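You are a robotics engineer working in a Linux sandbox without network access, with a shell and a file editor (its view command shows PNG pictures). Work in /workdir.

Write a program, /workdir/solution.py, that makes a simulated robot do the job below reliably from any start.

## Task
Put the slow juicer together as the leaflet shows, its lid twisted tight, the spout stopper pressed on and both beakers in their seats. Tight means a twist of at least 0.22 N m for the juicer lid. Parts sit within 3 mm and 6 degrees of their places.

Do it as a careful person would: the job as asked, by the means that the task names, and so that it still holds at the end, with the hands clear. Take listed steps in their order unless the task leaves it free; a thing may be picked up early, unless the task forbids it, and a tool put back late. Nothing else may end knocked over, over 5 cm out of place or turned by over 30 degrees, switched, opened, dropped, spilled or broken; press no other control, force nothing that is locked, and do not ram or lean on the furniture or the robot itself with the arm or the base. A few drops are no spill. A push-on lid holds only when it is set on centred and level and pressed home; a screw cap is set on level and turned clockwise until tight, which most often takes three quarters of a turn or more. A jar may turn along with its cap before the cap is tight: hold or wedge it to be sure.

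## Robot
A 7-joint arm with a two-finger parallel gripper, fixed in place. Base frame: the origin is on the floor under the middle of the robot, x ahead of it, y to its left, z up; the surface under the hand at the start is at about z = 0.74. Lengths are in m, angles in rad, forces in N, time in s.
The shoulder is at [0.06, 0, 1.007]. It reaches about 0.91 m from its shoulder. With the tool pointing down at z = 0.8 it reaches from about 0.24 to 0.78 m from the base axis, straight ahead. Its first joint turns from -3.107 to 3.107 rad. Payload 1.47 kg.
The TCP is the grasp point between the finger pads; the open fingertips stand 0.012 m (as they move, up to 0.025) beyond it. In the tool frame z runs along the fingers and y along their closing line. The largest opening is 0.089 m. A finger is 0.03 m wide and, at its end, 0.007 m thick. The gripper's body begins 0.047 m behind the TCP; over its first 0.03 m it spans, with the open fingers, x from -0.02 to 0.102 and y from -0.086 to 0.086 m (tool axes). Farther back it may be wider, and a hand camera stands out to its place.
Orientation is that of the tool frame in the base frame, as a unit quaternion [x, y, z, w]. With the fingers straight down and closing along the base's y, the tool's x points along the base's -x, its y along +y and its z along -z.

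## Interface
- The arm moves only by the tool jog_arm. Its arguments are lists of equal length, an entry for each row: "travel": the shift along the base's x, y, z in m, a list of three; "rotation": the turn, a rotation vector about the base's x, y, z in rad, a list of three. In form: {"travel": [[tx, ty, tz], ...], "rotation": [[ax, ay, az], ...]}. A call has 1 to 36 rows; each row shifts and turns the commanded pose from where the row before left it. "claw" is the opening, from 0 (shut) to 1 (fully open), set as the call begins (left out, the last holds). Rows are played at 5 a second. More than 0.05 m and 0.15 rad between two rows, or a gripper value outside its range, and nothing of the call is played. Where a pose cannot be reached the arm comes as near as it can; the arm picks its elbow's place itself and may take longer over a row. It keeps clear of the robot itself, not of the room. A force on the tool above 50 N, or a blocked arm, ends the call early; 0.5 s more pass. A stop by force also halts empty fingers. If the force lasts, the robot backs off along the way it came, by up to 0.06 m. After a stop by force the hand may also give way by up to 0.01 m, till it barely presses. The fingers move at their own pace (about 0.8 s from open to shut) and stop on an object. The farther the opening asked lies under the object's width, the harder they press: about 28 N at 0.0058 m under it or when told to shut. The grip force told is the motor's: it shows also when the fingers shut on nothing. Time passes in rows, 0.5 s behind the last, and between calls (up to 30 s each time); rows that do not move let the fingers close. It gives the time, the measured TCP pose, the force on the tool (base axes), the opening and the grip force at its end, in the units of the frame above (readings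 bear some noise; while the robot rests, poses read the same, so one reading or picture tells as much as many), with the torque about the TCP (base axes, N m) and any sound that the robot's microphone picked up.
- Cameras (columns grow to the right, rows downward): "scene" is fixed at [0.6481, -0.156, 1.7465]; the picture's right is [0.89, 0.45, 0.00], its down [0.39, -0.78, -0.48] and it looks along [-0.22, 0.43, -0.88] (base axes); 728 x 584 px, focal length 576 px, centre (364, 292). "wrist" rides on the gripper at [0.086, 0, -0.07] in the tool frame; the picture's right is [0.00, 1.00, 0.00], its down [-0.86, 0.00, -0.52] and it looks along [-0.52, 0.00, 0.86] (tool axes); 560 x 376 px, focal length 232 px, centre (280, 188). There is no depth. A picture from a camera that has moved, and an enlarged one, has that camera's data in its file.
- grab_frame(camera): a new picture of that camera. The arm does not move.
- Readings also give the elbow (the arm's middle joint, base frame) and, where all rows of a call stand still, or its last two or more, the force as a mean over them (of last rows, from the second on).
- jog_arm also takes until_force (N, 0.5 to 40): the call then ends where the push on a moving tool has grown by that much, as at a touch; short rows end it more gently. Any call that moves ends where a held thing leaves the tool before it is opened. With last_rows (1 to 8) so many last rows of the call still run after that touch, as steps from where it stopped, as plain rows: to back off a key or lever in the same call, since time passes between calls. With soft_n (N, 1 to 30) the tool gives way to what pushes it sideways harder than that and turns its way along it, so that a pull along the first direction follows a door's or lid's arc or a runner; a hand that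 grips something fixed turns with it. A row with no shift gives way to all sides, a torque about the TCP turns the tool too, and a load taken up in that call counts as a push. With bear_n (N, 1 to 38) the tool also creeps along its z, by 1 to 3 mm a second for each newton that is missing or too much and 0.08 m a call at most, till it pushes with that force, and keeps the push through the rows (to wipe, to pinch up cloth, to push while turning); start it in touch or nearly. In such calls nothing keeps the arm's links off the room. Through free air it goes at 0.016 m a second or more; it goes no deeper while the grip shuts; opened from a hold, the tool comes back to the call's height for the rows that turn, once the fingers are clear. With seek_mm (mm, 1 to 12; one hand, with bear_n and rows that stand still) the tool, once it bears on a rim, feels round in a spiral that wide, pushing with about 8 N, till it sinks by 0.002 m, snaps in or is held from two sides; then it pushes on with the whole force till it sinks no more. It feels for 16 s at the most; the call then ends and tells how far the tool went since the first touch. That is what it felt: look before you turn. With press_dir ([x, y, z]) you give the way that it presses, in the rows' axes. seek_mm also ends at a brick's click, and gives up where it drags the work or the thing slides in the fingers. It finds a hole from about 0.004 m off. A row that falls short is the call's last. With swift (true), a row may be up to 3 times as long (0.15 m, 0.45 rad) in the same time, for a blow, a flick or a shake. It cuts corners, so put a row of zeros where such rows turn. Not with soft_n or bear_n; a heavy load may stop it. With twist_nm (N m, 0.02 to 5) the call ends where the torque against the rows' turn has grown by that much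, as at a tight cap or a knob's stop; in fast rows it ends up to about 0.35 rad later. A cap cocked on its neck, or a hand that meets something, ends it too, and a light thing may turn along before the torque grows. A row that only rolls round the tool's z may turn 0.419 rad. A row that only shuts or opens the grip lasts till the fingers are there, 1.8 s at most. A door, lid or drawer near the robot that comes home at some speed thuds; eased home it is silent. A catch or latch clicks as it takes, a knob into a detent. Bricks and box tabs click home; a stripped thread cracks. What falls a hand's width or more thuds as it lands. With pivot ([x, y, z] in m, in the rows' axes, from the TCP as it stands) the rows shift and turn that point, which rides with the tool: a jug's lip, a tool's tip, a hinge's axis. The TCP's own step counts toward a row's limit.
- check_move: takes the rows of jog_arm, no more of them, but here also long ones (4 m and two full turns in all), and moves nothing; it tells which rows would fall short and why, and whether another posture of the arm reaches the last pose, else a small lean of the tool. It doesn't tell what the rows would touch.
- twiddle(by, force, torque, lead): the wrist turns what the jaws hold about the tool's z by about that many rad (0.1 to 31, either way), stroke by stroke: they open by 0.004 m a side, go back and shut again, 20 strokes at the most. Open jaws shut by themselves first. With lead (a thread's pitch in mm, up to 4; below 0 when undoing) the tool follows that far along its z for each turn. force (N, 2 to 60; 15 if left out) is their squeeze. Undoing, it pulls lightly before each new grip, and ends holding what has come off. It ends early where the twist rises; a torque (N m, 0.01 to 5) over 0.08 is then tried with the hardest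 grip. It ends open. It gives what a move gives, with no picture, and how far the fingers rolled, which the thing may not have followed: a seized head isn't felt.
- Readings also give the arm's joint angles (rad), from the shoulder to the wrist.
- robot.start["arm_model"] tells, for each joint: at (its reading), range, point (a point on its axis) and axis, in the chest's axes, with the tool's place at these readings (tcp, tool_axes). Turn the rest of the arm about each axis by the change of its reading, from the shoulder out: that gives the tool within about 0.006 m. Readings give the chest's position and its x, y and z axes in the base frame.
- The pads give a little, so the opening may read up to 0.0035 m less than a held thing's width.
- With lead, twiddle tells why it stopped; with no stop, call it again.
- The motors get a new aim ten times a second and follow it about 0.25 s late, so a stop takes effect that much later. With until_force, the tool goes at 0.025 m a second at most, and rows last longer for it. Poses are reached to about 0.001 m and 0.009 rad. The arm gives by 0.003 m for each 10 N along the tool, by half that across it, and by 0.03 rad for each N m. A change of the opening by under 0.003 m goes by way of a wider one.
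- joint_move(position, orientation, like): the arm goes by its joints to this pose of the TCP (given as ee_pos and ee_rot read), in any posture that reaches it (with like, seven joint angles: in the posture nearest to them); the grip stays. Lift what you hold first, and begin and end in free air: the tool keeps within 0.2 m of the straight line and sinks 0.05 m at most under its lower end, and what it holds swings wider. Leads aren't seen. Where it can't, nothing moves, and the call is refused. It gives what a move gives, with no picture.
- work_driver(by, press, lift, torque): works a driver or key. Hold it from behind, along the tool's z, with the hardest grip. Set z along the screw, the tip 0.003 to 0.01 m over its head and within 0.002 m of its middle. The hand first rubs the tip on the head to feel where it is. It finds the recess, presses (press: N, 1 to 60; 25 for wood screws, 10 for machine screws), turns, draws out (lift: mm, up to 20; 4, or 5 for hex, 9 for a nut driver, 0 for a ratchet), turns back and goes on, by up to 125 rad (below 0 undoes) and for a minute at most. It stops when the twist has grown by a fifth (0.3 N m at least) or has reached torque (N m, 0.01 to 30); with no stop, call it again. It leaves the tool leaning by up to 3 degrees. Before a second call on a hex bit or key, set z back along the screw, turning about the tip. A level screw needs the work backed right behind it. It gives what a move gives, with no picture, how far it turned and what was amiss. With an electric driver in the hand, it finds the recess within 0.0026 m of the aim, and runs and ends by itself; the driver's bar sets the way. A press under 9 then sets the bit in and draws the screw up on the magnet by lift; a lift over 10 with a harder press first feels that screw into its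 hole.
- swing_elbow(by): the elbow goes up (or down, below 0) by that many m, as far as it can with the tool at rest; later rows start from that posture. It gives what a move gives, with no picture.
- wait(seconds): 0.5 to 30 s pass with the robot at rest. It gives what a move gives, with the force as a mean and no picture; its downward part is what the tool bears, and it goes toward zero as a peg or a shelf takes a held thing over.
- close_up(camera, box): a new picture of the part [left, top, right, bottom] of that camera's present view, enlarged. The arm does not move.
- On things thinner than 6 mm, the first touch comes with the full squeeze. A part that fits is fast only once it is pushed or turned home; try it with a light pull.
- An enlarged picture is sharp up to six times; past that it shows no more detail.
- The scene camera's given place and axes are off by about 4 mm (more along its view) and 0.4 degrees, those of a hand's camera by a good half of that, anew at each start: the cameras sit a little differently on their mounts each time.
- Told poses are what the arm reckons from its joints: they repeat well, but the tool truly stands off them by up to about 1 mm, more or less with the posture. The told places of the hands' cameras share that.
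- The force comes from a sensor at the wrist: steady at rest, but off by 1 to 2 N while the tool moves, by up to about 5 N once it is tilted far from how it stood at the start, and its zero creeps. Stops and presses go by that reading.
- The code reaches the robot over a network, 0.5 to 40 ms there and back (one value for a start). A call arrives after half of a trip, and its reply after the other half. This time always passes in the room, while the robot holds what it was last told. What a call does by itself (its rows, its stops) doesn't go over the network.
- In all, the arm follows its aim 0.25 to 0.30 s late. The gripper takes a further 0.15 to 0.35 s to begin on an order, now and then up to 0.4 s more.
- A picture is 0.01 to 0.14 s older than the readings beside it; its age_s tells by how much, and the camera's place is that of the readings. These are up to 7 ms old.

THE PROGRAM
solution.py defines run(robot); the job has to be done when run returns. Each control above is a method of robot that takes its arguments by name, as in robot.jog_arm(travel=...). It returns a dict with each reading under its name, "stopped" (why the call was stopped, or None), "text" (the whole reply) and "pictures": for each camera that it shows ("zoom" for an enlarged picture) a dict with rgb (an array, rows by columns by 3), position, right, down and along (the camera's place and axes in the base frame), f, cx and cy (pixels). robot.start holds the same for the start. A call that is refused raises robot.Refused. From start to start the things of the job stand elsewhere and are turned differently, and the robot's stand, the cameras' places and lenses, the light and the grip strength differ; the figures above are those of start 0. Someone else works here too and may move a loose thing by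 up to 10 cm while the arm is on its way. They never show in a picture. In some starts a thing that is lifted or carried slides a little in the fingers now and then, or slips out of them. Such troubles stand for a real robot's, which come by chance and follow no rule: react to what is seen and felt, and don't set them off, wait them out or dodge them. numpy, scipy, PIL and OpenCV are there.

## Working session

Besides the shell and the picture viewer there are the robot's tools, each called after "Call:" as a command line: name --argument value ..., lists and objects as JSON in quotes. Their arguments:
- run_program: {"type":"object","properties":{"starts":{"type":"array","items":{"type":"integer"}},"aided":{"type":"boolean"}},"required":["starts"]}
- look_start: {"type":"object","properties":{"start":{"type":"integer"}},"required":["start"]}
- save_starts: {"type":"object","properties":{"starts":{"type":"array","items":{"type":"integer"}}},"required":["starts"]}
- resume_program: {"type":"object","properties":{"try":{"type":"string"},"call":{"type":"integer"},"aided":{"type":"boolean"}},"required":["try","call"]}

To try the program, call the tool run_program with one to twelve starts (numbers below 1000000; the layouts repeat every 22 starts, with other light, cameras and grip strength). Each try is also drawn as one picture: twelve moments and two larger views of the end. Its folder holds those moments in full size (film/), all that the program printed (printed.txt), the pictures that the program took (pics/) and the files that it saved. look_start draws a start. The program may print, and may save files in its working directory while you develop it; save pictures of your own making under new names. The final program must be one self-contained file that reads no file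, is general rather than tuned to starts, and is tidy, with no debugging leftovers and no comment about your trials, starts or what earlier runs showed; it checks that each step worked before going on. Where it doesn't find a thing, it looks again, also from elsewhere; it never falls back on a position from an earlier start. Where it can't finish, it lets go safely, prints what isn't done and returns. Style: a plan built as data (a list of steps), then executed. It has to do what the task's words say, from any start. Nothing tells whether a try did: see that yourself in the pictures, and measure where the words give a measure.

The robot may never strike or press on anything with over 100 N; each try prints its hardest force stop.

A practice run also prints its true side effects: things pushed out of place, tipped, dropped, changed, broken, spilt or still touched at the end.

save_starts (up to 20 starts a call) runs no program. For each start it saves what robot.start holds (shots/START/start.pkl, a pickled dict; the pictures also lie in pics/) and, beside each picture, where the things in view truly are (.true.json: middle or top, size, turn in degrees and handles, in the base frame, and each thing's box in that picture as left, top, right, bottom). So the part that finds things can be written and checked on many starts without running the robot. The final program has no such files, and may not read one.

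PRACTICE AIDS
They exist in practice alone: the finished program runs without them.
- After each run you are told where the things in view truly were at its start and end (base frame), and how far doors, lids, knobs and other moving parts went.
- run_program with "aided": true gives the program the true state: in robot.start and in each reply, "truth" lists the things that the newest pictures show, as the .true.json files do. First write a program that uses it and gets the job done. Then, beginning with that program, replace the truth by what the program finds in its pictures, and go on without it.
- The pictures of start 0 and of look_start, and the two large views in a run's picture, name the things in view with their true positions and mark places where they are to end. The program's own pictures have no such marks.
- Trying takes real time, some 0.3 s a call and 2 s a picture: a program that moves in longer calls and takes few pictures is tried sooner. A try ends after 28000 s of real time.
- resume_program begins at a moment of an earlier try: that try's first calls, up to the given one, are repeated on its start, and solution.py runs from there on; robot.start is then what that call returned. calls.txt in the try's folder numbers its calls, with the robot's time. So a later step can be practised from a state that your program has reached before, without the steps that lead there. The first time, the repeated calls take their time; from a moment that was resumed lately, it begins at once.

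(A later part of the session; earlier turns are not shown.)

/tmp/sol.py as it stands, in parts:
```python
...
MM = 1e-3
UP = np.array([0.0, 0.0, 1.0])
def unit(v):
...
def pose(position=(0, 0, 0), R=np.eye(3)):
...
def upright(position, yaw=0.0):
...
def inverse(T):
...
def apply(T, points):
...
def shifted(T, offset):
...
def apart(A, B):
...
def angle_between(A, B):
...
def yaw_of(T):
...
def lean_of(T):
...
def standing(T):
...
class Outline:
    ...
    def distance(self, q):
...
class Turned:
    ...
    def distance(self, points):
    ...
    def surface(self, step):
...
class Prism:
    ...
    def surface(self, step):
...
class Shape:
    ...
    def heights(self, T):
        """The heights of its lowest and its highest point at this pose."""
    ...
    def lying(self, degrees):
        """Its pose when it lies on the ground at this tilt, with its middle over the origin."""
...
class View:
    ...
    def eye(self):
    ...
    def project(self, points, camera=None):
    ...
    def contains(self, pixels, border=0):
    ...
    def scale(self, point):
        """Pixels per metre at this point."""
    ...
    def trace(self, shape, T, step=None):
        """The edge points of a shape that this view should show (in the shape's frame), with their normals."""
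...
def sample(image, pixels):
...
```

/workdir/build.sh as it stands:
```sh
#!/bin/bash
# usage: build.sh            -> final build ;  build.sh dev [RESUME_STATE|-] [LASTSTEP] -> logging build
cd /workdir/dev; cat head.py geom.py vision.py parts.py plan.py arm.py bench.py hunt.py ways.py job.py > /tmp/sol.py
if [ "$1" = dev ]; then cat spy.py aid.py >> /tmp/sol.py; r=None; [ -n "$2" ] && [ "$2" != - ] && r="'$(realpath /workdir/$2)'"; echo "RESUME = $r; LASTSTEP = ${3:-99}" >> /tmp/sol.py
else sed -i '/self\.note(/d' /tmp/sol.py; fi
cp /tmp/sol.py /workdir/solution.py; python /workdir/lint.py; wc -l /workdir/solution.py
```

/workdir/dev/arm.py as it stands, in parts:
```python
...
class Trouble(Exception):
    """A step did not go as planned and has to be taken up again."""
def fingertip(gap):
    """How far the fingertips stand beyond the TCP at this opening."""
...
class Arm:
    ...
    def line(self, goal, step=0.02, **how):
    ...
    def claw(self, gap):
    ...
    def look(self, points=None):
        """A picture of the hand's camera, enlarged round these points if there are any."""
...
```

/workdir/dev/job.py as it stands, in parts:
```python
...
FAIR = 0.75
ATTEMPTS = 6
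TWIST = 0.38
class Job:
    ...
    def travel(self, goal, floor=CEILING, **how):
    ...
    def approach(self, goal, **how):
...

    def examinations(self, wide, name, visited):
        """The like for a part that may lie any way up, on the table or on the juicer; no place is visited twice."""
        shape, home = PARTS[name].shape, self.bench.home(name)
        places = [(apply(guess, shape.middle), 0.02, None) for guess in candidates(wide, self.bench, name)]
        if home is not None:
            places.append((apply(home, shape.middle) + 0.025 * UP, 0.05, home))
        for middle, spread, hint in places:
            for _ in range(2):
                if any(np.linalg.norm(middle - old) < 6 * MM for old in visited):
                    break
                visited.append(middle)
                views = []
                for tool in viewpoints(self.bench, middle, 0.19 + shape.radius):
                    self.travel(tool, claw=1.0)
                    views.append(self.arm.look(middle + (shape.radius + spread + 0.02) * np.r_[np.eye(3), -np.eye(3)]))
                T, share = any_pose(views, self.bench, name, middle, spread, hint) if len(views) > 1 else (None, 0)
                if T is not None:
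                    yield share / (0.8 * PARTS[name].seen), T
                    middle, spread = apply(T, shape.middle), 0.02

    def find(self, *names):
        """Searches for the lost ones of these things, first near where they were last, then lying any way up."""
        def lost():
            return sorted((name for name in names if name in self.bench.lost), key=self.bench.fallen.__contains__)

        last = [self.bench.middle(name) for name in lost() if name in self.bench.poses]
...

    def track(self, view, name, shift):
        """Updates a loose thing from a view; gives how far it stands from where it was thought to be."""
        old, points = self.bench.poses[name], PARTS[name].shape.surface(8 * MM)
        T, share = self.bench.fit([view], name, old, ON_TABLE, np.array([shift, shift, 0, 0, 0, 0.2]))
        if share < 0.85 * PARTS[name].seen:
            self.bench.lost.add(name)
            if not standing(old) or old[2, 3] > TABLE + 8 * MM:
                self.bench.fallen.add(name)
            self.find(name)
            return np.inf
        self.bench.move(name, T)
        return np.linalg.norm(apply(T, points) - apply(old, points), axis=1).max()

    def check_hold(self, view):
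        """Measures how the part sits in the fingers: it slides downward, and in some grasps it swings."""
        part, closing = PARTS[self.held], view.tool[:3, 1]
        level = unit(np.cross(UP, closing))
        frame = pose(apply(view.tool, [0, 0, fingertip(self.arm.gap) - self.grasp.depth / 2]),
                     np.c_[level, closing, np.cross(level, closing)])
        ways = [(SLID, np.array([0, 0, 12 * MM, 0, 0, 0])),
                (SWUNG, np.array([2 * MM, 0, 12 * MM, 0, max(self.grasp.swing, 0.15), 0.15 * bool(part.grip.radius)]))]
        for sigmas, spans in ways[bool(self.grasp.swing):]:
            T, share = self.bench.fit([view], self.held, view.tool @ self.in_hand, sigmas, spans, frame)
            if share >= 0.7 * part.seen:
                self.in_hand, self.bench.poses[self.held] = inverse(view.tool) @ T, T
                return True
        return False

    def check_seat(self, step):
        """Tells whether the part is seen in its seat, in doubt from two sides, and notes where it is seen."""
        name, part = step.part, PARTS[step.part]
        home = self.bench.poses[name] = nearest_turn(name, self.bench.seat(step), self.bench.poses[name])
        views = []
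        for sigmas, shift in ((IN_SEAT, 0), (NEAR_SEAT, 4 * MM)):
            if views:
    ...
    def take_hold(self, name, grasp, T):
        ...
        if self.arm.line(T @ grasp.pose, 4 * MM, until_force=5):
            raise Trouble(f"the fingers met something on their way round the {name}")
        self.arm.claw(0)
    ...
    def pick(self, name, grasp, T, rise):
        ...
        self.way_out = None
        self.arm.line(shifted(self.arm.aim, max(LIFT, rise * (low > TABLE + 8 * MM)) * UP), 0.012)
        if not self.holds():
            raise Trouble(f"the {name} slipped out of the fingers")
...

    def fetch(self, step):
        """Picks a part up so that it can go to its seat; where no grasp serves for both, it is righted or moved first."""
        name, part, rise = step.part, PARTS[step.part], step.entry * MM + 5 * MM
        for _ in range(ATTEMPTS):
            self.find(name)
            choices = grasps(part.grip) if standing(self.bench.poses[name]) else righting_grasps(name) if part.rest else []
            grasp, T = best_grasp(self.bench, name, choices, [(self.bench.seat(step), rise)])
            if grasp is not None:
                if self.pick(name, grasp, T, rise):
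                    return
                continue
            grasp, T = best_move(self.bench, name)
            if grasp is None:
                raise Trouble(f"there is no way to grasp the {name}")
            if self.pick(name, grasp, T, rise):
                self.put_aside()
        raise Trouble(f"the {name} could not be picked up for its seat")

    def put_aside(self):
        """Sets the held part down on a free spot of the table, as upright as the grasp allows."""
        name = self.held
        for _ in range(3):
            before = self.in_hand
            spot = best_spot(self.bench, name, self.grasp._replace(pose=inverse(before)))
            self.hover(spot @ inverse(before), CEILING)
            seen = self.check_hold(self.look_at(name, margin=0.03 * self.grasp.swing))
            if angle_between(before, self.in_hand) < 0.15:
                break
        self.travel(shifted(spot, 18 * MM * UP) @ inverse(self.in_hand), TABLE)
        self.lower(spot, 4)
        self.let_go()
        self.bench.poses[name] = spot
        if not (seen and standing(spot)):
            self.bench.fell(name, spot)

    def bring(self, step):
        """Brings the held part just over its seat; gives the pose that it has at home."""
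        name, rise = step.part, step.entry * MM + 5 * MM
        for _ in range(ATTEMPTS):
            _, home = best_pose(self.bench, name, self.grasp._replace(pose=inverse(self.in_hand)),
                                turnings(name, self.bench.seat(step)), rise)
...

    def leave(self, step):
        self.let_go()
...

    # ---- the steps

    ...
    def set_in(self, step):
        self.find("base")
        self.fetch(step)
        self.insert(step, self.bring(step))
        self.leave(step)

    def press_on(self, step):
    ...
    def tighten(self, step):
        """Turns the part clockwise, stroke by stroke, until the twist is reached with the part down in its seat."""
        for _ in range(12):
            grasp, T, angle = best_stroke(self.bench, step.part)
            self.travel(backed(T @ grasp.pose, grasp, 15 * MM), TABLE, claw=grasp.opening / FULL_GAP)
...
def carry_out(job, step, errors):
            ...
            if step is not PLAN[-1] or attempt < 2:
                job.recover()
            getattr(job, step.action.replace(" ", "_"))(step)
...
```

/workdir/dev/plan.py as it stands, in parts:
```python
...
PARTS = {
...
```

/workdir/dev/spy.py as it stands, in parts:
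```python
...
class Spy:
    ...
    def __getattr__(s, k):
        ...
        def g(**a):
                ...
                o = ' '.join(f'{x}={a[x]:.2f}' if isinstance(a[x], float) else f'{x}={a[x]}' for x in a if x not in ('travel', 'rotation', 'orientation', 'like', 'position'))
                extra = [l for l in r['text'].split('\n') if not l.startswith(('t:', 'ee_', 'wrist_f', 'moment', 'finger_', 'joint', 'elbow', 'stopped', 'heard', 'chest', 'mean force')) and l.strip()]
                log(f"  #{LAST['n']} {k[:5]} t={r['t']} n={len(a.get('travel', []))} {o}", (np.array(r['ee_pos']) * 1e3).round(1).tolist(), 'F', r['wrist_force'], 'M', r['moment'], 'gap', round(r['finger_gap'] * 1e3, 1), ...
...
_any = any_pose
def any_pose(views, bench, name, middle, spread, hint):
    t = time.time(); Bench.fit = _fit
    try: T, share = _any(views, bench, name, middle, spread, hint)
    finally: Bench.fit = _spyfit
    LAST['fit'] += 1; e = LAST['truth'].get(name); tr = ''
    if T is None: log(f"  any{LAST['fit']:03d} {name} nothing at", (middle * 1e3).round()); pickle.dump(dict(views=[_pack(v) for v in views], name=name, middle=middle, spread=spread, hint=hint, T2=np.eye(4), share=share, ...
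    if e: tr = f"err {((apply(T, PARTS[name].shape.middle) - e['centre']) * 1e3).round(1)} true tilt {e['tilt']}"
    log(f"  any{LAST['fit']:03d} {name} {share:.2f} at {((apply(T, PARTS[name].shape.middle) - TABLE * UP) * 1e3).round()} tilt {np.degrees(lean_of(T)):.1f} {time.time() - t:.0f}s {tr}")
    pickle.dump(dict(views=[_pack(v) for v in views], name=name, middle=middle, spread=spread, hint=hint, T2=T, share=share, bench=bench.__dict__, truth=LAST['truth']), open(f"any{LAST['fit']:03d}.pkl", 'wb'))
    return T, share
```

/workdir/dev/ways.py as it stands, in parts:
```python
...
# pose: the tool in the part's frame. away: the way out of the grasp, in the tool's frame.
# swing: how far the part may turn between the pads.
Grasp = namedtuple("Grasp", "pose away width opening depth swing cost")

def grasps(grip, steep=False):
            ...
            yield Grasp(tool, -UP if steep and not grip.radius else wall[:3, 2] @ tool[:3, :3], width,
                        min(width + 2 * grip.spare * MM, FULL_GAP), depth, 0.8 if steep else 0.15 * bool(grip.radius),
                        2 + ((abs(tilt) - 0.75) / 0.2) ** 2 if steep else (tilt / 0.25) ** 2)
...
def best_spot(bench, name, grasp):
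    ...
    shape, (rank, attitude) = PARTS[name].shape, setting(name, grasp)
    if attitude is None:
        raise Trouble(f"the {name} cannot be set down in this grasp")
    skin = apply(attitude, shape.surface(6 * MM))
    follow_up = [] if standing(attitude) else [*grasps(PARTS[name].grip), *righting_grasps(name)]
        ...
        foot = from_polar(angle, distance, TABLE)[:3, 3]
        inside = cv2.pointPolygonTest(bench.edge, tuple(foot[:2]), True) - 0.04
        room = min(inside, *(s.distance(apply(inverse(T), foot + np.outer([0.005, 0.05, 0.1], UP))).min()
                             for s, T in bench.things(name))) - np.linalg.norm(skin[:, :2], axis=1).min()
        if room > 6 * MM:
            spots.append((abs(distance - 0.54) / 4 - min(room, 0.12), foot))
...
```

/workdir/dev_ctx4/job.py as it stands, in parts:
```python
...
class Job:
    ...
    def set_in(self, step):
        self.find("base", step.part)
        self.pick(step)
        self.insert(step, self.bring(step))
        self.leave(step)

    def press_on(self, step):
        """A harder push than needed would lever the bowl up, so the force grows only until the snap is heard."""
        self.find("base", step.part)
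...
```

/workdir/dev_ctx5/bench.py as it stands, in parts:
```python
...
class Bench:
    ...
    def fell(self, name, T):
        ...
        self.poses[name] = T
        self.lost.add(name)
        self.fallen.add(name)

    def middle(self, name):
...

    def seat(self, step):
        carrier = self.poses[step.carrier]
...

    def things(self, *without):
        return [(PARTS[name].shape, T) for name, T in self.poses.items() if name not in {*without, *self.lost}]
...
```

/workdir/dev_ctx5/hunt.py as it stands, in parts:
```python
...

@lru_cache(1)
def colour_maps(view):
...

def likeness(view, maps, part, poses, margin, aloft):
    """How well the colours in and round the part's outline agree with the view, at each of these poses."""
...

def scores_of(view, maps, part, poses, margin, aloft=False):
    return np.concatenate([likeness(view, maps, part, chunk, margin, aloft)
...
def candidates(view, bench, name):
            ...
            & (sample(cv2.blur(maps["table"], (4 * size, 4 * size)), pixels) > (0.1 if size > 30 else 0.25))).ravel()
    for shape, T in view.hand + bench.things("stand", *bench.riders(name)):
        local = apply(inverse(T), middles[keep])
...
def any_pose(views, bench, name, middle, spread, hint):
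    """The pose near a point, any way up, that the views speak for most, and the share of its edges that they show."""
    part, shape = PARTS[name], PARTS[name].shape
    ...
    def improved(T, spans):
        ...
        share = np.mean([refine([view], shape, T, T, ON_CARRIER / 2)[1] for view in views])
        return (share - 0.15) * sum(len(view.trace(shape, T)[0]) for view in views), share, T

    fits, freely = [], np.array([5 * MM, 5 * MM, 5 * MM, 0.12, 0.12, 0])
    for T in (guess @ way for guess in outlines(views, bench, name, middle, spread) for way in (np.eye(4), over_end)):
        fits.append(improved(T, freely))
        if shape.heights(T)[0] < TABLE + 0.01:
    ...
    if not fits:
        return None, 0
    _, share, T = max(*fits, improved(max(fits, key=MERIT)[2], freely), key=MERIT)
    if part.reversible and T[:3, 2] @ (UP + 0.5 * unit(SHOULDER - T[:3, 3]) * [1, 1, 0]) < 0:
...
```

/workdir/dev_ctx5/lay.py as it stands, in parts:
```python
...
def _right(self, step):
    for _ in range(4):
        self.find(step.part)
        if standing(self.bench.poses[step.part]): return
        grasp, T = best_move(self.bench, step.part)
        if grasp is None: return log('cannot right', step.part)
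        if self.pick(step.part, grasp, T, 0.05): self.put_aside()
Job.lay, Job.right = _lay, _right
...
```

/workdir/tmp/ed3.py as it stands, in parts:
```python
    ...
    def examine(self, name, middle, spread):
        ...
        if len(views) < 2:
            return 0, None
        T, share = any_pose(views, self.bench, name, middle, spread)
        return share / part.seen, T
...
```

```bash
cd /workdir; cat > /tmp/e2.py <<'E'
from sub import *
# ---- hunt
between('hunt.py','def likeness(','def scores_of','''def projected(view, poses, points):
    return view.project(points @ poses[:, :3, :3].transpose(0, 2, 1) + poses[:, None, :3, 3])


def filling(view, maps, part, poses):
    """How well the colours within the part's outline agree with the view, at each of these poses."""
    patches = (projected(view, poses, solid.surface(part.shape.radius / 4)) for solid in part.shape.solids)
    shares = [np.mean(sample(maps[colour], patch) * view.contains(patch), 1)
              for colour, patch in zip(part.colours, patches)]
    return np.prod(shares, 0) ** (1 / len(shares))


def likeness(view, maps, part, poses, margin, aloft):
    """The like, less where its colours go on outside the outline or no table shows there."""
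    outline = projected(view, poses, part.shape.surface(part.shape.radius / 4))
    round_it = np.take_along_axis(outline, (outline @ COMPASS.T).argmax(1)[..., None], 1)
    round_it = round_it + COMPASS * (2 + margin * view.scale(poses[:, :3, 3]))[:, None, None]
    alike = np.max([sample(maps[colour], round_it) for colour in part.colours], 0).mean(1)
    on_table = np.minimum(0.2 + aloft + 2 * sample(maps["table"], round_it).mean(1), 1)
    return filling(view, maps, part, poses) * (1 - alike) * on_table


''')
sub('hunt.py','''    for shape, T in view.hand + bench.things("stand", *bench.riders(name)):''','''    keep[keep] = [bench.margin(foot) > -0.03 for foot in feet[keep]]
    for shape, T in view.hand + bench.things("stand", *bench.riders(name)):''')
sub('hunt.py','''"""The pose near a point, any way up, that the views speak for most, and the share of its edges that they show."""''',
'''"""The pose near a point, any way up, that the views speak for most, after how well they bear it out."""''')
sub('hunt.py','''        return (share - 0.15) * sum(len(view.trace(shape, T)[0]) for view in views), share, T
''','''        colour = np.mean([filling(view, maps, part, T[None]) for view, maps in zip(views, colours)])
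        taken = max(np.mean(other.distance(apply(inverse(place) @ T, shape.surface(4 * MM))) < 0.7 * MM)
                    for other, place in bench.things(name))
        merit = min(share / (0.8 * part.seen), colour / 0.25) * (taken < 0.5)
        length = sum(len(view.trace(shape, T)[0]) for view in views)
        return (share - 0.35 * part.seen) * length * min(merit, 1), merit, T
''')
sub('hunt.py','''    fits, freely = [], np.array([5 * MM, 5 * MM, 5 * MM, 0.12, 0.12, 0])
''','''    fits, freely = [], np.array([5 * MM, 5 * MM, 5 * MM, 0.12, 0.12, 0])
    colours = [colour_maps(view) for view in views]
''')
sub('hunt.py','''        return None, 0
    _, share, T = max(''','''        return 0, None
    _, merit, T = max(''')
sub('hunt.py','''    return T, share
''','''    return merit, T
''')
sub('hunt.py','@lru_cache(1)','@lru_cache(3)')
# ---- bench
sub('bench.py','''    def seat(self, step):''','''    def margin(self, point):
        """How far inside the table's edge a point lies."""
        return cv2.pointPolygonTest(self.edge, (float(point[0]), float(point[1])), True)

    def seat(self, step):''')
sub('bench.py','''    def things(self''','''    def is_home(self, name):
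        home = nearest_turn(name, self.home(name), self.poses[name])
        return apart(home, self.poses[name]) < 2 * MM and angle_between(home, self.poses[name]) < 0.06

    def things(self''')
# ---- ways
sub('ways.py','''# swing: how far the part may turn between the pads.
Grasp = namedtuple("Grasp", "pose away width opening depth swing cost")''','''# steep: it is tilted so far that it serves a part both standing and lying.
Grasp = namedtuple("Grasp", "pose away width opening depth steep cost")''')
sub('ways.py','depth, 0.8 if steep else 0.15 * bool(grip.radius),','depth, steep,')
sub('ways.py','''        inside = cv2.pointPolygonTest(bench.edge, tuple(foot[:2]), True) - 0.04
        room = min(inside, *(s.distance(apply(inverse(T), foot + np.outer([0.005, 0.05, 0.1], UP))).min()
                             for s, T in bench.things(name))) - np.linalg.norm(skin[:, :2], axis=1).min()
''','''        column = foot + np.outer([0.005, 0.05, 0.1], UP)
        room = min(bench.margin(foot) - 0.04, *(s.distance(apply(inverse(T), column)).min() for s, T in bench.things(name)))
        room -= np.linalg.norm(skin[:, :2], axis=1).min()
''')
sub('ways.py','''    if attitude is None:
        raise Trouble(f"the {name} cannot be set down in this grasp")
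''','')
# ---- job
between('job.py','    def examinations(','    def find(','''    def examinations(self, wide, name, visited):
        """The like for a part that may lie any way up, on the table or on other things; no place is visited twice."""
        shape, home = PARTS[name].shape, self.bench.home(name)
        places = [(apply(guess, shape.middle), 0.02, None) for guess in candidates(wide, self.bench, name)]
        last = self.bench.middle(name) if name in self.bench.poses else None
        if last is not None:
            places.append((np.r_[last[:2], TABLE + 0.04], 0.05, None))
        if home is not None:
            over_seat = last is not None and np.linalg.norm((last - home[:3, 3])[:2]) < 0.06
            places.insert(0 if over_seat else len(places), (apply(home, shape.middle) + 0.025 * UP, 0.05, home))
        for middle, spread, hint in places:
            for _ in range(2):
                if any(np.linalg.norm(middle - old) < 6 * MM for old in visited):
                    break
                visited.append(middle)
                views = []
                for tool in viewpoints(self.bench, middle, 0.19 + shape.radius):
                    self.travel(tool, claw=1.0)
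                    views.append(self.arm.look(middle + (shape.radius + spread + 0.02) * np.r_[np.eye(3), -np.eye(3)]))
                merit, T = any_pose(views, self.bench, name, middle, spread, hint) if len(views) > 1 else (0, None)
                if merit > 0.6:
                    yield merit, T
                    middle, spread = apply(T, shape.middle), 0.02

''')
between('job.py','    def track(','    def check_seat','''    def track(self, view, name, shift):
        """Updates a loose thing from a view; gives how far it stands from where it was thought to be.

        One view tells less of a lying part than the three did that found it, so it counts only if the part has moved.
        """
        old, points = self.bench.poses[name], PARTS[name].shape.surface(8 * MM)
        T, share = self.bench.fit([view], name, old, ON_TABLE, np.array([shift, shift, 0, 0, 0, 0.2]))
        moved = np.linalg.norm(apply(T, points) - apply(old, points), axis=1).max()
        if share < (0.85 if standing(old) else 0.6) * PARTS[name].seen or (moved > 6 * MM and not standing(old)):
            self.bench.lost.add(name)
            if not standing(old) or old[2, 3] > TABLE + 8 * MM:
                self.bench.fallen.add(name)
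            self.find(name)
            return np.inf
        if not standing(old):
            return 0
        self.bench.move(name, T)
        return moved

    def check_hold(self, view):
        """Measures how the part sits in the fingers: it slides downward, and it may swing, above all in a pinch."""
        part, closing = PARTS[self.held], view.tool[:3, 1]
        level, steep, pinch = unit(np.cross(UP, closing)), self.grasp.steep, part.grip.radius > 0
        frame = pose(apply(view.tool, [0, 0, fingertip(self.arm.gap) - self.grasp.depth / 2]),
                     np.c_[level, closing, np.cross(level, closing)])
        ways = [(SLID + np.eye(6)[0] * steep * MM, np.array([steep * 2 * MM, 0, 12 * MM, 0, 0, 0])),
                (SWUNG, np.array([2 * MM, 0, 12 * MM, 0, 0.8 if steep else 0.15, 0.15 * pinch]))]
        slid, swung = (self.bench.fit([view], self.held, view.tool @ self.in_hand, *way, frame) for way in ways)
        T, share = swung if swung[1] > slid[1] + (-0.02 if pinch else 0.12) else slid
        if share >= 0.7 * part.seen:
            self.in_hand, self.bench.poses[self.held] = inverse(view.tool) @ T, T
        return share >= 0.7 * part.seen

''')
sub('job.py','''            raise Trouble(f"the fingers met something on their way round the {name}")''','''            self.bench.fell(name, T)
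            raise Trouble(f"the fingers met something on their way round the {name}")''')
sub('job.py','''        self.arm.line(shifted(self.arm.aim, max(LIFT, rise * (low > TABLE + 8 * MM)) * UP), 0.012)
''','''        if low < TABLE + 8 * MM:
            self.arm.line(shifted(self.arm.aim, LIFT * UP), 0.012)
        elif self.arm.line(shifted(self.arm.aim, max(LIFT, rise) * UP), 5 * MM, until_force=10):
            self.let_go()
            self.bench.fell(name, self.bench.poses[name])
            raise Trouble(f"the {name} is stuck")
''')
between('job.py','    def put_aside(','    def bring(','''    def put_aside(self):
        """Sets the held part down on a free spot of the table, as upright as the grasp allows."""
        name = self.held
        for _ in range(3):
            grasp = self.grasp._replace(pose=inverse(self.in_hand))
            grasp = grasp if setting(name, grasp)[0] <= setting(name, self.grasp)[0] else self.grasp
            spot, before = best_spot(self.bench, name, grasp), self.in_hand
            self.hover(spot @ grasp.pose, CEILING)
            seen = self.check_hold(self.look_at(name, margin=0.025 * grasp.steep))
            if angle_between(before, self.in_hand) < 0.15:
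                break
        tool = spot @ grasp.pose
        drop = PARTS[name].shape.heights(tool @ self.in_hand)[0] - TABLE
        self.approach(shifted(tool, (max(-drop, 0) + 15 * MM) * UP))
        self.arm.line(shifted(tool, -(drop + 8 * MM) * UP), 2.5 * MM, until_force=4)
        self.let_go()
        if seen and standing(self.bench.poses[name]) and not (grasp.steep or PARTS[name].rest):
            self.bench.poses[name] = upright(np.r_[self.bench.poses[name][:2, 3], TABLE], yaw_of(self.bench.poses[name]))
        else:
            self.bench.fell(name, self.bench.poses[name])

''')
sub('job.py','''        for _ in range(ATTEMPTS):
            self.find(name)
            choices''','''        for _ in range(ATTEMPTS):
            if self.held:
                return
            self.find(name)
            choices''')
sub('job.py','''                if self.pick(name, grasp, T, rise):
                    return
                continue
''','''                self.pick(name, grasp, T, rise)
                continue
''')
between('job.py','    def leave(','    # ---- the steps','''    def confirm(self, step):
        if not self.check_seat(step):
            raise Trouble(f"the {step.part} is not seen in its seat")
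        self.bench.carriers[step.part] = step.carrier

    def recover(self, keep):
        """After trouble: counts a part that left the fingers as lost, backs out, and sets down what is not to be kept."""
        if self.held and not self.holds():
            self.bench.fell(self.held, self.arm.tool @ self.in_hand)
            self.held = None
            self.arm.claw(self.grasp.opening)
        if self.held in self.bench.carriers:
            self.let_go()
        if self.way_out is not None:
            way_out, self.way_out = self.way_out, None
            self.arm.line(way_out, 6 * MM)
        if self.held and not keep:
            self.put_aside()

''')
sub('bench.py','''        self.lost.add(name)
        self.fallen.add(name)
''','''        self.carriers.pop(name, None)
        self.lost.add(name)
        self.fallen.add(name)
''')
sub('job.py','''        self.find("base")
        self.fetch(step)
        self.insert(step, self.bring(step))
        self.leave(step)
''','''        self.find("base", step.part)
        if self.held or not self.bench.is_home(step.part):
            self.fetch(step)
            self.insert(step, self.bring(step))
            self.let_go()
        self.confirm(step)
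''')
sub('job.py','''        self.leave(step)
        if "snap"''','''        self.let_go()
        self.confirm(step)
        if "snap"''')
sub('job.py','''        for _ in range(12):
            grasp, T, angle''','''        if step.part not in self.bench.carriers:
            self.set_in(PLAN[PLAN.index(step) - 1])
        for _ in range(12):
            grasp, T, angle''')
sub('job.py','job.recover()','job.recover(keep=attempt % 2 == 1)')
sub('job.py','ATTEMPTS = 6','ATTEMPTS = 8')
# ---- spy
between('spy.py','def any_pose(',None,'''def any_pose(views, bench, name, middle, spread, hint):
    t = time.time(); Bench.fit = _fit
    try: merit, T = _any(views, bench, name, middle, spread, hint)
    finally: Bench.fit = _spyfit
    LAST['fit'] += 1; e = LAST['truth'].get(name); tr = ''
    if T is None: log(f"  any{LAST['fit']:03d} {name} nothing at", (middle * 1e3).round())
    else:
        if e: tr = f"err {((apply(T, PARTS[name].shape.middle) - e['centre']) * 1e3).round(1)} true tilt {e['tilt']}"
        log(f"  any{LAST['fit']:03d} {name} merit {merit:.2f} at {((apply(T, PARTS[name].shape.middle) - TABLE * UP) * 1e3).round()} tilt {np.degrees(lean_of(T)):.1f} {time.time() - t:.0f}s {tr}")
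    pickle.dump(dict(views=[_pack(v) for v in views], name=name, middle=middle, spread=spread, hint=hint, T2=np.eye(4) if T is None else T, share=merit, bench=bench.__dict__, truth=LAST['truth']), open(f"any{LAST['fit']:03d}.pkl", 'wb'))
    return merit, T
''')
sub('spy.py',"if not l.startswith(('t:',","if not l.startswith(('stops so far', 'hardest press', 't:',")
E
PYTHONPATH=. python /tmp/e2.py; grep -n "swing\b\|\.swing" dev/*.py; ./build.sh dev
```

```text
dev/arm.py:27:    swing = np.arcsin(35.5 / 55) - np.arcsin((h - 8.9) / 55)
dev/arm.py:28:    y, z = 35 + 52 * np.cos(swing) - 22 * np.sin(swing), -90 + 52 * np.sin(swing) + 22 * np.cos(swing)
dev/arm.py:179:            self.take(self.robot.swing_elbow(by=0.3), self.aim)
dev/job.py:141:        """Measures how the part sits in the fingers: it slides downward, and it may swing, above all in a pinch."""
dev/x1.py:11:    arm.take(robot.swing_elbow(by=0.2)); show('swing'); print(arm.reading['text'][:300])
1858 /workdir/solution.py
```

```bash
cd /workdir; cat > /tmp/e.py <<'E'
from sub import *
sub('job.py','''        if step.part not in self.bench.carriers:
            self.set_in(PLAN[PLAN.index(step) - 1])
''','''        self.find(step.part)
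        if apart(self.bench.poses[step.part], self.bench.seat(step)) > 7 * MM:
            self.set_in(PLAN[PLAN.index(step) - 1])
        self.bench.carriers[step.part] = step.carrier
''')
between('job.py','    def fetch(','    def put_aside','''    def fetch(self, step):
        """Picks a part up so that it can go to its seat; where no grasp serves for both, it is righted or moved first."""
        name, part, rise = step.part, PARTS[step.part], step.entry * MM + 5 * MM
        for _ in range(ATTEMPTS):
            self.find(name)
            choices = grasps(part.grip) if standing(self.bench.poses[name]) else righting_grasps(name) if part.rest else []
            grasp, T = best_grasp(self.bench, name, choices, [(self.bench.seat(step), rise)])
            if grasp is None:
                self.move_aside(name, rise)
            elif self.pick(name, grasp, T, rise):
                return
        raise Trouble(f"the {name} could not be picked up for its seat")

    def move_aside(self, name, rise):
        grasp, T = best_move(self.bench, name)
        if grasp is None:
            raise Trouble(f"there is no way to grasp the {name}")
        if self.pick(name, grasp, T, rise):
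            self.put_aside()

''')
sub('job.py','''        if self.held or not self.bench.is_home(step.part):
            self.fetch(step)
            self.insert''','''        if not (self.held or self.bench.is_home(step.part)):
            self.fetch(step)
        if self.held:
            self.insert''')
sub('job.py','''        self.find("base")
        self.fetch(step)
        home =''','''        self.find("base")
        if not self.held:
            self.fetch(step)
        home =''')
E
PYTHONPATH=. python /tmp/e.py; ./build.sh dev
```

```text
1863 /workdir/solution.py
```

Call:
run_program --starts '[15,16,22,23,24,25,26,27]' --aided true

```text
start 15: the program ran to its end; ended at 687 s after 381 calls; force stops 0; side effects: none; picture: runs/021_start15/film.png
truly, at the start (base frame, m): juicer base middle [0.459, 0.362, 0.815], turned -51.0 degrees; juice beaker middle [0.171, 0.679, 0.78], turned -63.0 degrees; pulp beaker middle [0.646, 0.049, 0.78], turned 148.0 degrees; juice sieve middle [0.28, 0.319, 0.755], turned 53.0 degrees; juicer bowl middle [0.332, 0.725, 0.767], turned -65.0 degrees; pulp gate middle [0.407, 0.2, 0.762], turned -61.0 degrees; sealing ring middle [0.329, 0.217, 0.746], turned -65.0 degrees; wiper cage middle [0.716, 0.156, 0.773], turned 40.0 degrees; strainer basket middle [0.662, -0.123, 0.781], turned -9.0 degrees; juicer auger middle [0.513, 0.059, 0.782], turned -139.0 degrees; feed hopper middle [0.056, 0.481, 0.76], turned 53.0 degrees; food pusher middle [0.43, 0.107, 0.783], turned 98.0 degrees; spout stopper middle [0.475, 0.15, 0.75], turned -107.0 degrees; juicer lid middle [0.229, 0.512, 0.79], turned -30.0 degrees; small drying stand middle [0.407, 0.2, 0.746], turned -61.0 degrees
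truly, at the end (base frame, m): juicer base middle [0.459, 0.362, 0.815], turned -51.0 degrees; juice beaker middle [0.525, 0.279, 0.793], turned -38.0 degrees; pulp beaker middle [0.392, 0.445, 0.793], turned -99.0 degrees; juice sieve middle [0.526, 0.28, 0.83], turned -28.0 degrees; juicer bowl middle [0.46, 0.361, 0.882], turned -53.0 degrees; pulp gate middle [0.406, 0.432, 0.877], turned 38.0 degrees; wiper cage middle [0.459, 0.363, 0.893], turned 121.0 degrees; strainer basket middle [0.459, 0.363, 0.901], turned 46.0 degrees; juicer auger middle [0.46, 0.363, 0.916], turned -100.0 degrees; feed hopper middle [0.458, 0.363, 1.008], turned 39.0 degrees; food pusher middle [0.459, 0.363, 1.004], turned 130.0 degrees; spout stopper middle [0.51, 0.295, 0.881], turned -175.0 degrees; juicer lid middle [0.459, 0.363, 0.952], turned 118.0 degrees; slow juicer leaflet middle [0.623, 0.503, 0.873], turned -48.0 degrees; small drying stand middle [0.406, 0.201, 0.746], turned -61.0 degrees
set in hopper: the hopper does not go into its seat
The juicer is put together.
real 766

start 16: the program ran to its end; ended at 535 s after 282 calls; force stops 0; side effects: none; picture: runs/021_start16/film.png
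truly, at the start (base frame, m): juicer base middle [0.438, 0.39, 0.815], turned 142.0 degrees; juice beaker middle [0.154, 0.498, 0.78], turned 68.0 degrees; pulp beaker middle [0.787, -0.052, 0.78], turned 12.0 degrees; juice sieve middle [0.343, 0.273, 0.755], turned -41.0 degrees; juicer bowl middle [0.28, 0.679, 0.767], turned -86.0 degrees; pulp gate middle [0.369, 0.157, 0.762], turned -73.0 degrees; sealing ring middle [0.549, 0.219, 0.746], turned 74.0 degrees; wiper cage middle [0.699, 0.207, 0.773], turned -77.0 degrees; strainer basket middle [0.62, 0.078, 0.781], turned -24.0 degrees; juicer auger middle [0.535, -0.014, 0.782], turned -11.0 degrees; feed hopper middle [0.006, 0.565, 0.76], turned -4.0 degrees; food pusher middle [0.456, 0.049, 0.783], turned -103.0 degrees; spout stopper middle [0.51, 0.517, 0.75], turned 108.0 degrees; juicer lid middle [0.231, 0.365, 0.79], turned 144.0 degrees; small drying stand middle [0.369, 0.157, 0.746], turned -73.0 degrees
truly, at the end (base frame, m): juicer base middle [0.372, 0.424, 0.815], turned 141.0 degrees; juice beaker middle [0.288, 0.49, 0.793], turned 119.0 degrees; pulp beaker middle [0.455, 0.356, 0.793], turned 123.0 degrees; juice sieve middle [0.288, 0.491, 0.83], turned 55.0 degrees; juicer bowl middle [0.37, 0.425, 0.882], turned 141.0 degrees; pulp gate middle [0.439, 0.369, 0.877], turned -130.0 degrees; sealing ring middle [0.371, 0.424, 0.866], turned 95.0 degrees; wiper cage middle [0.995, 0.206, 0.787], turned 171.0 degrees; strainer basket middle [0.62, 0.078, 0.781], turned -24.0 degrees; juicer auger middle [0.535, -0.014, 0.782], turned -11.0 degrees; feed hopper middle [0.006, 0.565, 0.76], turned -4.0 degrees; food pusher middle [0.456, 0.049, 0.783], turned -103.0 degrees; spout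 stopper middle [0.306, 0.478, 0.881], turned 39.0 degrees; juicer lid middle [0.231, 0.365, 0.79], turned 144.0 degrees
measure base: the base is no longer where it was seen
set in cage: stopped in row 18: the held thing left the tool
set in cage: there is no way to grasp the cage
set in cage: there is no way to grasp the cage
set in cage: there is no way to grasp the cage
set in cage: there is no way to grasp the cage
set in cage: there is no way to grasp the cage
set in cage: there is no way to grasp the cage
set in cage: there is no way to grasp the cage
Not done: set in cage; set in basket; set in auger; set in lid; tighten lid; set in hopper; set in pusher
real 532

start 22: the program ran to its end; ended at 314 s after 182 calls; force stops 0; side effects: none; picture: runs/021_start22/film.png
truly, at the start (base frame, m): juicer base middle [0.408, 0.485, 0.815], turned 143.0 degrees; juice beaker middle [0.076, 0.801, 0.78], turned -113.0 degrees; pulp beaker middle [0.691, 0.026, 0.78], turned -23.0 degrees; juice sieve middle [0.2, 0.359, 0.755], turned 164.0 degrees; juicer bowl middle [0.272, 0.785, 0.767], turned 44.0 degrees; pulp gate middle [0.32, 0.373, 0.762], turned -12.0 degrees; sealing ring middle [0.337, 0.286, 0.746], turned 58.0 degrees; wiper cage middle [0.63, 0.34, 0.773], turned 34.0 degrees; strainer basket middle [0.574, 0.198, 0.781], turned -15.0 degrees; juicer auger middle [0.803, 0.219, 0.782], turned 117.0 degrees; feed hopper middle [-0.01, 0.704, 0.76], turned -136.0 degrees; food pusher middle [0.449, 0.234, 0.783], turned -171.0 degrees; spout stopper middle [0.339, 0.215, 0.75], turned 170.0 degrees; juicer lid middle [0.127, 0.552, 0.79], turned 50.0 degrees
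truly, at the end (base frame, m): juicer base middle [0.408, 0.485, 0.815], turned 143.0 degrees; juice beaker middle [0.322, 0.55, 0.793], turned 151.0 degrees; pulp beaker middle [0.492, 0.422, 0.793], turned -45.0 degrees; juice sieve middle [0.323, 0.55, 0.83], turned -159.0 degrees; juicer bowl middle [0.406, 0.486, 0.882], turned 142.0 degrees; pulp gate middle [0.32, 0.373, 0.762], turned -12.0 degrees; sealing ring middle [0.337, 0.286, 0.746], turned 58.0 degrees; wiper cage middle [0.63, 0.34, 0.773], turned 34.0 degrees; strainer basket middle [0.574, 0.198, 0.781], turned -15.0 degrees; juicer auger middle [0.803, 0.219, 0.782], turned 117.0 degrees; feed hopper middle [-0.01, 0.704, 0.76], turned -136.0 degrees; food pusher middle [0.449, 0.234, 0.783], turned -171.0 degrees; spout stopper middle [0.341, 0.537, 0.881], turned -92.0 degrees; juicer lid middle [0.127, 0.552, 0.79], turned 50.0 degrees; small drying stand middle [0.32, 0.373, 0.746], turned -12.0 degrees
set in gate: there is no way to grasp the gate
set in gate: there is no way to grasp the gate
set in gate: there is no way to grasp the gate
set in gate: there is no way to grasp the gate
set in gate: there is no way to grasp the gate
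set in gate: there is no way to grasp the gate
set in gate: there is no way to grasp the gate
set in gate: there is no way to grasp the gate
Not done: set in gate; set in ring; set in cage; set in basket; set in auger; set in lid; tighten lid; set in hopper; set in pusher
real 339

start 23: the program ran to its end; ended at 658 s after 378 calls; force stops 0; side effects: none; picture: runs/021_start23/film.png
truly, at the start (base frame, m): juicer base middle [0.444, 0.395, 0.815], turned -40.0 degrees; juice beaker middle [0.143, 0.738, 0.78], turned -142.0 degrees; pulp beaker middle [0.518, 0.111, 0.78], turned -141.0 degrees; juice sieve middle [0.26, 0.358, 0.755], turned 179.0 degrees; juicer bowl middle [0.25, 0.617, 0.767], turned -51.0 degrees; pulp gate middle [0.382, 0.194, 0.762], turned -49.0 degrees; sealing ring middle [0.678, 0.315, 0.746], turned -88.0 degrees; wiper cage middle [0.783, 0.26, 0.773], turned -138.0 degrees; strainer basket middle [0.6, 0.203, 0.781], turned -117.0 degrees; juicer auger middle [0.562, 0.002, 0.782], turned 90.0 degrees; feed hopper middle [0.063, 0.597, 0.76], turned -150.0 degrees; food pusher middle [0.798, 0.097, 0.783], turned 17.0 degrees; spout stopper middle [0.457, 0.56, 0.75], turned 101.0 degrees; juicer lid middle [0.164, 0.477, 0.79], turned -144.0 degrees; small drying stand middle [0.382, 0.194, 0.746], turned -49.0 degrees
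truly, at the end (base frame, m): juicer base middle [0.445, 0.395, 0.815], turned -40.0 degrees; juice beaker middle [0.526, 0.326, 0.793], turned -122.0 degrees; pulp beaker middle [0.363, 0.463, 0.793], turned -30.0 degrees; juice sieve middle [0.527, 0.327, 0.83], turned 94.0 degrees; juicer bowl middle [0.446, 0.394, 0.882], turned -41.0 degrees; pulp gate middle [0.379, 0.452, 0.877], turned 50.0 degrees; wiper cage middle [0.444, 0.394, 0.893], turned -133.0 degrees; strainer basket middle [0.444, 0.394, 0.901], turned -83.0 degrees; juicer auger middle [0.444, 0.393, 0.916], turned 139.0 degrees; feed hopper middle [0.445, 0.394, 1.008], turned 167.0 degrees; food pusher middle [0.445, 0.394, 1.004], turned 48.0 degrees; spout stopper middle [0.508, 0.339, 0.881], turned -31.0 degrees; juicer lid middle [0.444, 0.395, 0.952], turned 16.0 degrees; small drying stand middle [0.382, 0.194, 0.746], turned -50.0 degrees
The juicer is put together.
real 710

start 24: the program ran to its end; ended at 903 s after 470 calls; force stops 0; side effects: none; picture: runs/021_start24/film.png
truly, at the start (base frame, m): juicer base middle [0.523, 0.393, 0.815], turned -30.0 degrees; juice beaker middle [0.165, 0.628, 0.78], turned -35.0 degrees; pulp beaker middle [0.779, 0.032, 0.78], turned 56.0 degrees; juice sieve middle [0.178, 0.411, 0.755], turned -50.0 degrees; juicer bowl middle [0.303, 0.723, 0.767], turned 105.0 degrees; pulp gate middle [0.402, 0.215, 0.762], turned -8.0 degrees; sealing ring middle [0.631, 0.162, 0.746], turned 126.0 degrees; wiper cage middle [0.828, 0.231, 0.773], turned -91.0 degrees; strainer basket middle [0.554, 0.129, 0.781], turned -131.0 degrees; juicer auger middle [0.7, -0.073, 0.782], turned -133.0 degrees; feed hopper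 middle [0.079, 0.527, 0.76], turned -48.0 degrees; food pusher middle [0.744, 0.106, 0.783], turned 44.0 degrees; spout stopper middle [0.315, 0.37, 0.75], turned -36.0 degrees; juicer lid middle [0.241, 0.531, 0.79], turned -45.0 degrees
truly, at the end (base frame, m): juicer base middle [0.476, 0.454, 0.815], turned -33.0 degrees; juice beaker middle [0.565, 0.396, 0.793], turned -128.0 degrees; pulp beaker middle [0.387, 0.513, 0.793], turned 52.0 degrees; juice sieve middle [0.566, 0.397, 0.83], turned -143.0 degrees; juicer bowl middle [0.478, 0.453, 0.882], turned -34.0 degrees; pulp gate middle [0.404, 0.502, 0.877], turned 57.0 degrees; wiper cage middle [0.477, 0.454, 0.893], turned -49.0 degrees; strainer basket middle [0.477, 0.454, 0.901], turned -106.0 degrees; juicer auger middle [0.477, 0.454, 0.916], turned -79.0 degrees; feed hopper middle [0.477, 0.454, 1.008], turned 157.0 degrees; food pusher middle [0.477, 0.454, 1.004], turned 75.0 degrees; spout stopper middle [0.547, 0.407, 0.881], turned -145.0 degrees; juicer lid middle [0.476, 0.454, 0.952], turned 107.0 degrees; small drying stand middle [0.402, 0.215, 0.746], turned -8.0 degrees
measure base: the base is no longer where it was seen
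set in ring: stopped in row 8: the held thing left the tool
set in auger: stopped in row 12: the held thing left the tool
set in hopper: the hopper does not go into its seat
The juicer is put together.
real 1000

start 25: the program ran to its end; ended at 673 s after 382 calls; force stops 0; side effects: none; picture: runs/021_start25/film.png
truly, at the start (base frame, m): juicer base middle [0.476, 0.466, 0.815], turned -55.0 degrees; juice beaker middle [0.205, 0.647, 0.78], turned 111.0 degrees; pulp beaker middle [0.754, -0.008, 0.78], turned -64.0 degrees; juice sieve middle [0.318, 0.384, 0.755], turned 131.0 degrees; juicer bowl middle [0.326, 0.738, 0.767], turned -32.0 degrees; pulp gate middle [0.419, 0.201, 0.762], turned -29.0 degrees; sealing ring middle [0.551, 0.198, 0.746], turned -63.0 degrees; wiper cage middle [0.741, 0.236, 0.773], turned -163.0 degrees; strainer basket middle [0.622, 0.145, 0.781], turned -150.0 degrees; juicer auger middle [0.621, 0.301, 0.782], turned -55.0 degrees; feed hopper middle [0.007, 0.66, 0.76], turned 113.0 degrees; food pusher middle [0.459, 0.268, 0.783], turned -54.0 degrees; spout stopper middle [0.394, 0.299, 0.75], turned -170.0 degrees; juicer lid middle [0.165, 0.461, 0.79], turned -61.0 degrees
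truly, at the end (base frame, m): juicer base middle [0.476, 0.466, 0.815], turned -55.0 degrees; juice beaker middle [0.537, 0.38, 0.793], turned -4.0 degrees; pulp beaker middle [0.415, 0.553, 0.793], turned 53.0 degrees; juice sieve middle [0.537, 0.38, 0.83], turned 167.0 degrees; juicer bowl middle [0.476, 0.464, 0.882], turned -55.0 degrees; pulp gate middle [0.425, 0.536, 0.877], turned 35.0 degrees; wiper cage middle [0.475, 0.466, 0.893], turned -158.0 degrees; strainer basket middle [0.475, 0.465, 0.901], turned -115.0 degrees; juicer auger middle [0.475, 0.467, 0.916], turned -50.0 degrees; feed hopper middle [0.474, 0.466, 1.008], turned 133.0 degrees; food pusher middle [0.474, 0.466, 1.004], turned -29.0 degrees; spout stopper middle [0.524, 0.396, 0.881], turned -61.0 degrees; juicer lid middle [0.475, 0.466, 0.952], turned 99.0 degrees; small drying stand middle [0.419, 0.201, 0.746], turned -29.0 degrees
The juicer is put together.
real 750

start 26: the program ran to its end; ended at 656 s after 372 calls; force stops 0; side effects: none; picture: runs/021_start26/film.png
truly, at the start (base frame, m): juicer base middle [0.462, 0.378, 0.815], turned -45.0 degrees; juice beaker middle [0.137, 0.624, 0.78], turned -32.0 degrees; pulp beaker middle [0.66, -0.015, 0.78], turned -23.0 degrees; juice sieve middle [0.351, 0.247, 0.755], turned -59.0 degrees; juicer bowl middle [0.337, 0.657, 0.767], turned 53.0 degrees; pulp gate middle [0.446, 0.169, 0.762], turned -44.0 degrees; sealing ring middle [0.3, 0.364, 0.746], turned 54.0 degrees; wiper cage middle [0.818, 0.139, 0.773], turned 150.0 degrees; strainer basket middle [0.553, 0.135, 0.781], turned 7.0 degrees; juicer auger middle [0.433, 0.051, 0.782], turned 171.0 degrees; feed hopper middle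 [0.031, 0.561, 0.76], turned -17.0 degrees; food pusher middle [0.671, 0.227, 0.783], turned -91.0 degrees; spout stopper middle [0.603, 0.392, 0.75], turned 45.0 degrees; juicer lid middle [0.189, 0.434, 0.79], turned -47.0 degrees; small drying stand middle [0.446, 0.169, 0.746], turned -44.0 degrees
truly, at the end (base frame, m): juicer base middle [0.462, 0.378, 0.815], turned -45.0 degrees; pulp beaker middle [0.387, 0.454, 0.793], turned 97.0 degrees; juice sieve middle [0.538, 0.304, 0.83], turned -90.0 degrees; juicer bowl middle [0.463, 0.377, 0.882], turned -46.0 degrees; pulp gate middle [0.401, 0.442, 0.877], turned 44.0 degrees; wiper cage middle [0.462, 0.379, 0.893], turned -152.0 degrees; strainer basket middle [0.462, 0.379, 0.901], turned 36.0 degrees; juicer auger middle [0.462, 0.378, 0.916], turned -160.0 degrees; feed hopper middle [0.461, 0.38, 1.008], turned -44.0 degrees; food pusher middle [0.461, 0.38, 1.004], turned -58.0 degrees; spout stopper middle [0.52, 0.317, 0.881], turned -92.0 degrees; juicer lid middle [0.462, 0.379, 0.952], turned 107.0 degrees; small drying stand middle [0.446, 0.169, 0.746], turned -44.0 degrees
The juicer is put together.
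real 703

start 27: the program ran to its end; ended at 644 s after 358 calls; force stops 0; side effects: none; picture: runs/021_start27/film.png
truly, at the start (base frame, m): juicer base middle [0.432, 0.38, 0.815], turned -37.0 degrees; juice beaker middle [0.268, 0.62, 0.78], turned -28.0 degrees; pulp beaker middle [0.724, 0.054, 0.78], turned 17.0 degrees; juice sieve middle [0.218, 0.332, 0.755], turned 124.0 degrees; juicer bowl middle [0.395, 0.752, 0.767], turned -97.0 degrees; pulp gate middle [0.394, 0.243, 0.762], turned -53.0 degrees; sealing ring middle [0.543, 0.05, 0.746], turned 42.0 degrees; wiper cage middle [0.7, 0.269, 0.773], turned -149.0 degrees; strainer basket middle [0.614, 0.165, 0.781], turned -29.0 degrees; juicer auger middle [0.435, 0.051, 0.782], turned 158.0 degrees; feed hopper middle [0.069, 0.63, 0.76], turned 13.0 degrees; food pusher middle [0.405, 0.157, 0.783], turned -11.0 degrees; spout stopper middle [0.294, 0.259, 0.75], turned -172.0 degrees; juicer lid middle [0.122, 0.436, 0.79], turned 136.0 degrees; small drying stand middle [0.394, 0.243, 0.746], turned -53.0 degrees
truly, at the end (base frame, m): juicer base middle [0.432, 0.38, 0.815], turned -37.0 degrees; juice beaker middle [0.517, 0.316, 0.793], turned -126.0 degrees; pulp beaker middle [0.347, 0.446, 0.793], turned 144.0 degrees; juice sieve middle [0.517, 0.316, 0.83], turned 57.0 degrees; juicer bowl middle [0.433, 0.379, 0.882], turned -38.0 degrees; pulp gate middle [0.363, 0.434, 0.877], turned 52.0 degrees; wiper cage middle [0.432, 0.381, 0.893], turned 172.0 degrees; strainer basket middle [0.431, 0.38, 0.901], turned 7.0 degrees; juicer auger middle [0.432, 0.379, 0.916], turned -166.0 degrees; feed hopper middle [0.433, 0.379, 1.008], turned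 -30.0 degrees; food pusher middle [0.433, 0.379, 1.004], turned 11.0 degrees; spout stopper middle [0.499, 0.327, 0.881], turned 90.0 degrees; juicer lid middle [0.432, 0.38, 0.952], turned -62.0 degrees; small drying stand middle [0.395, 0.242, 0.746], turned -53.0 degrees
The juicer is put together.
real 674
```

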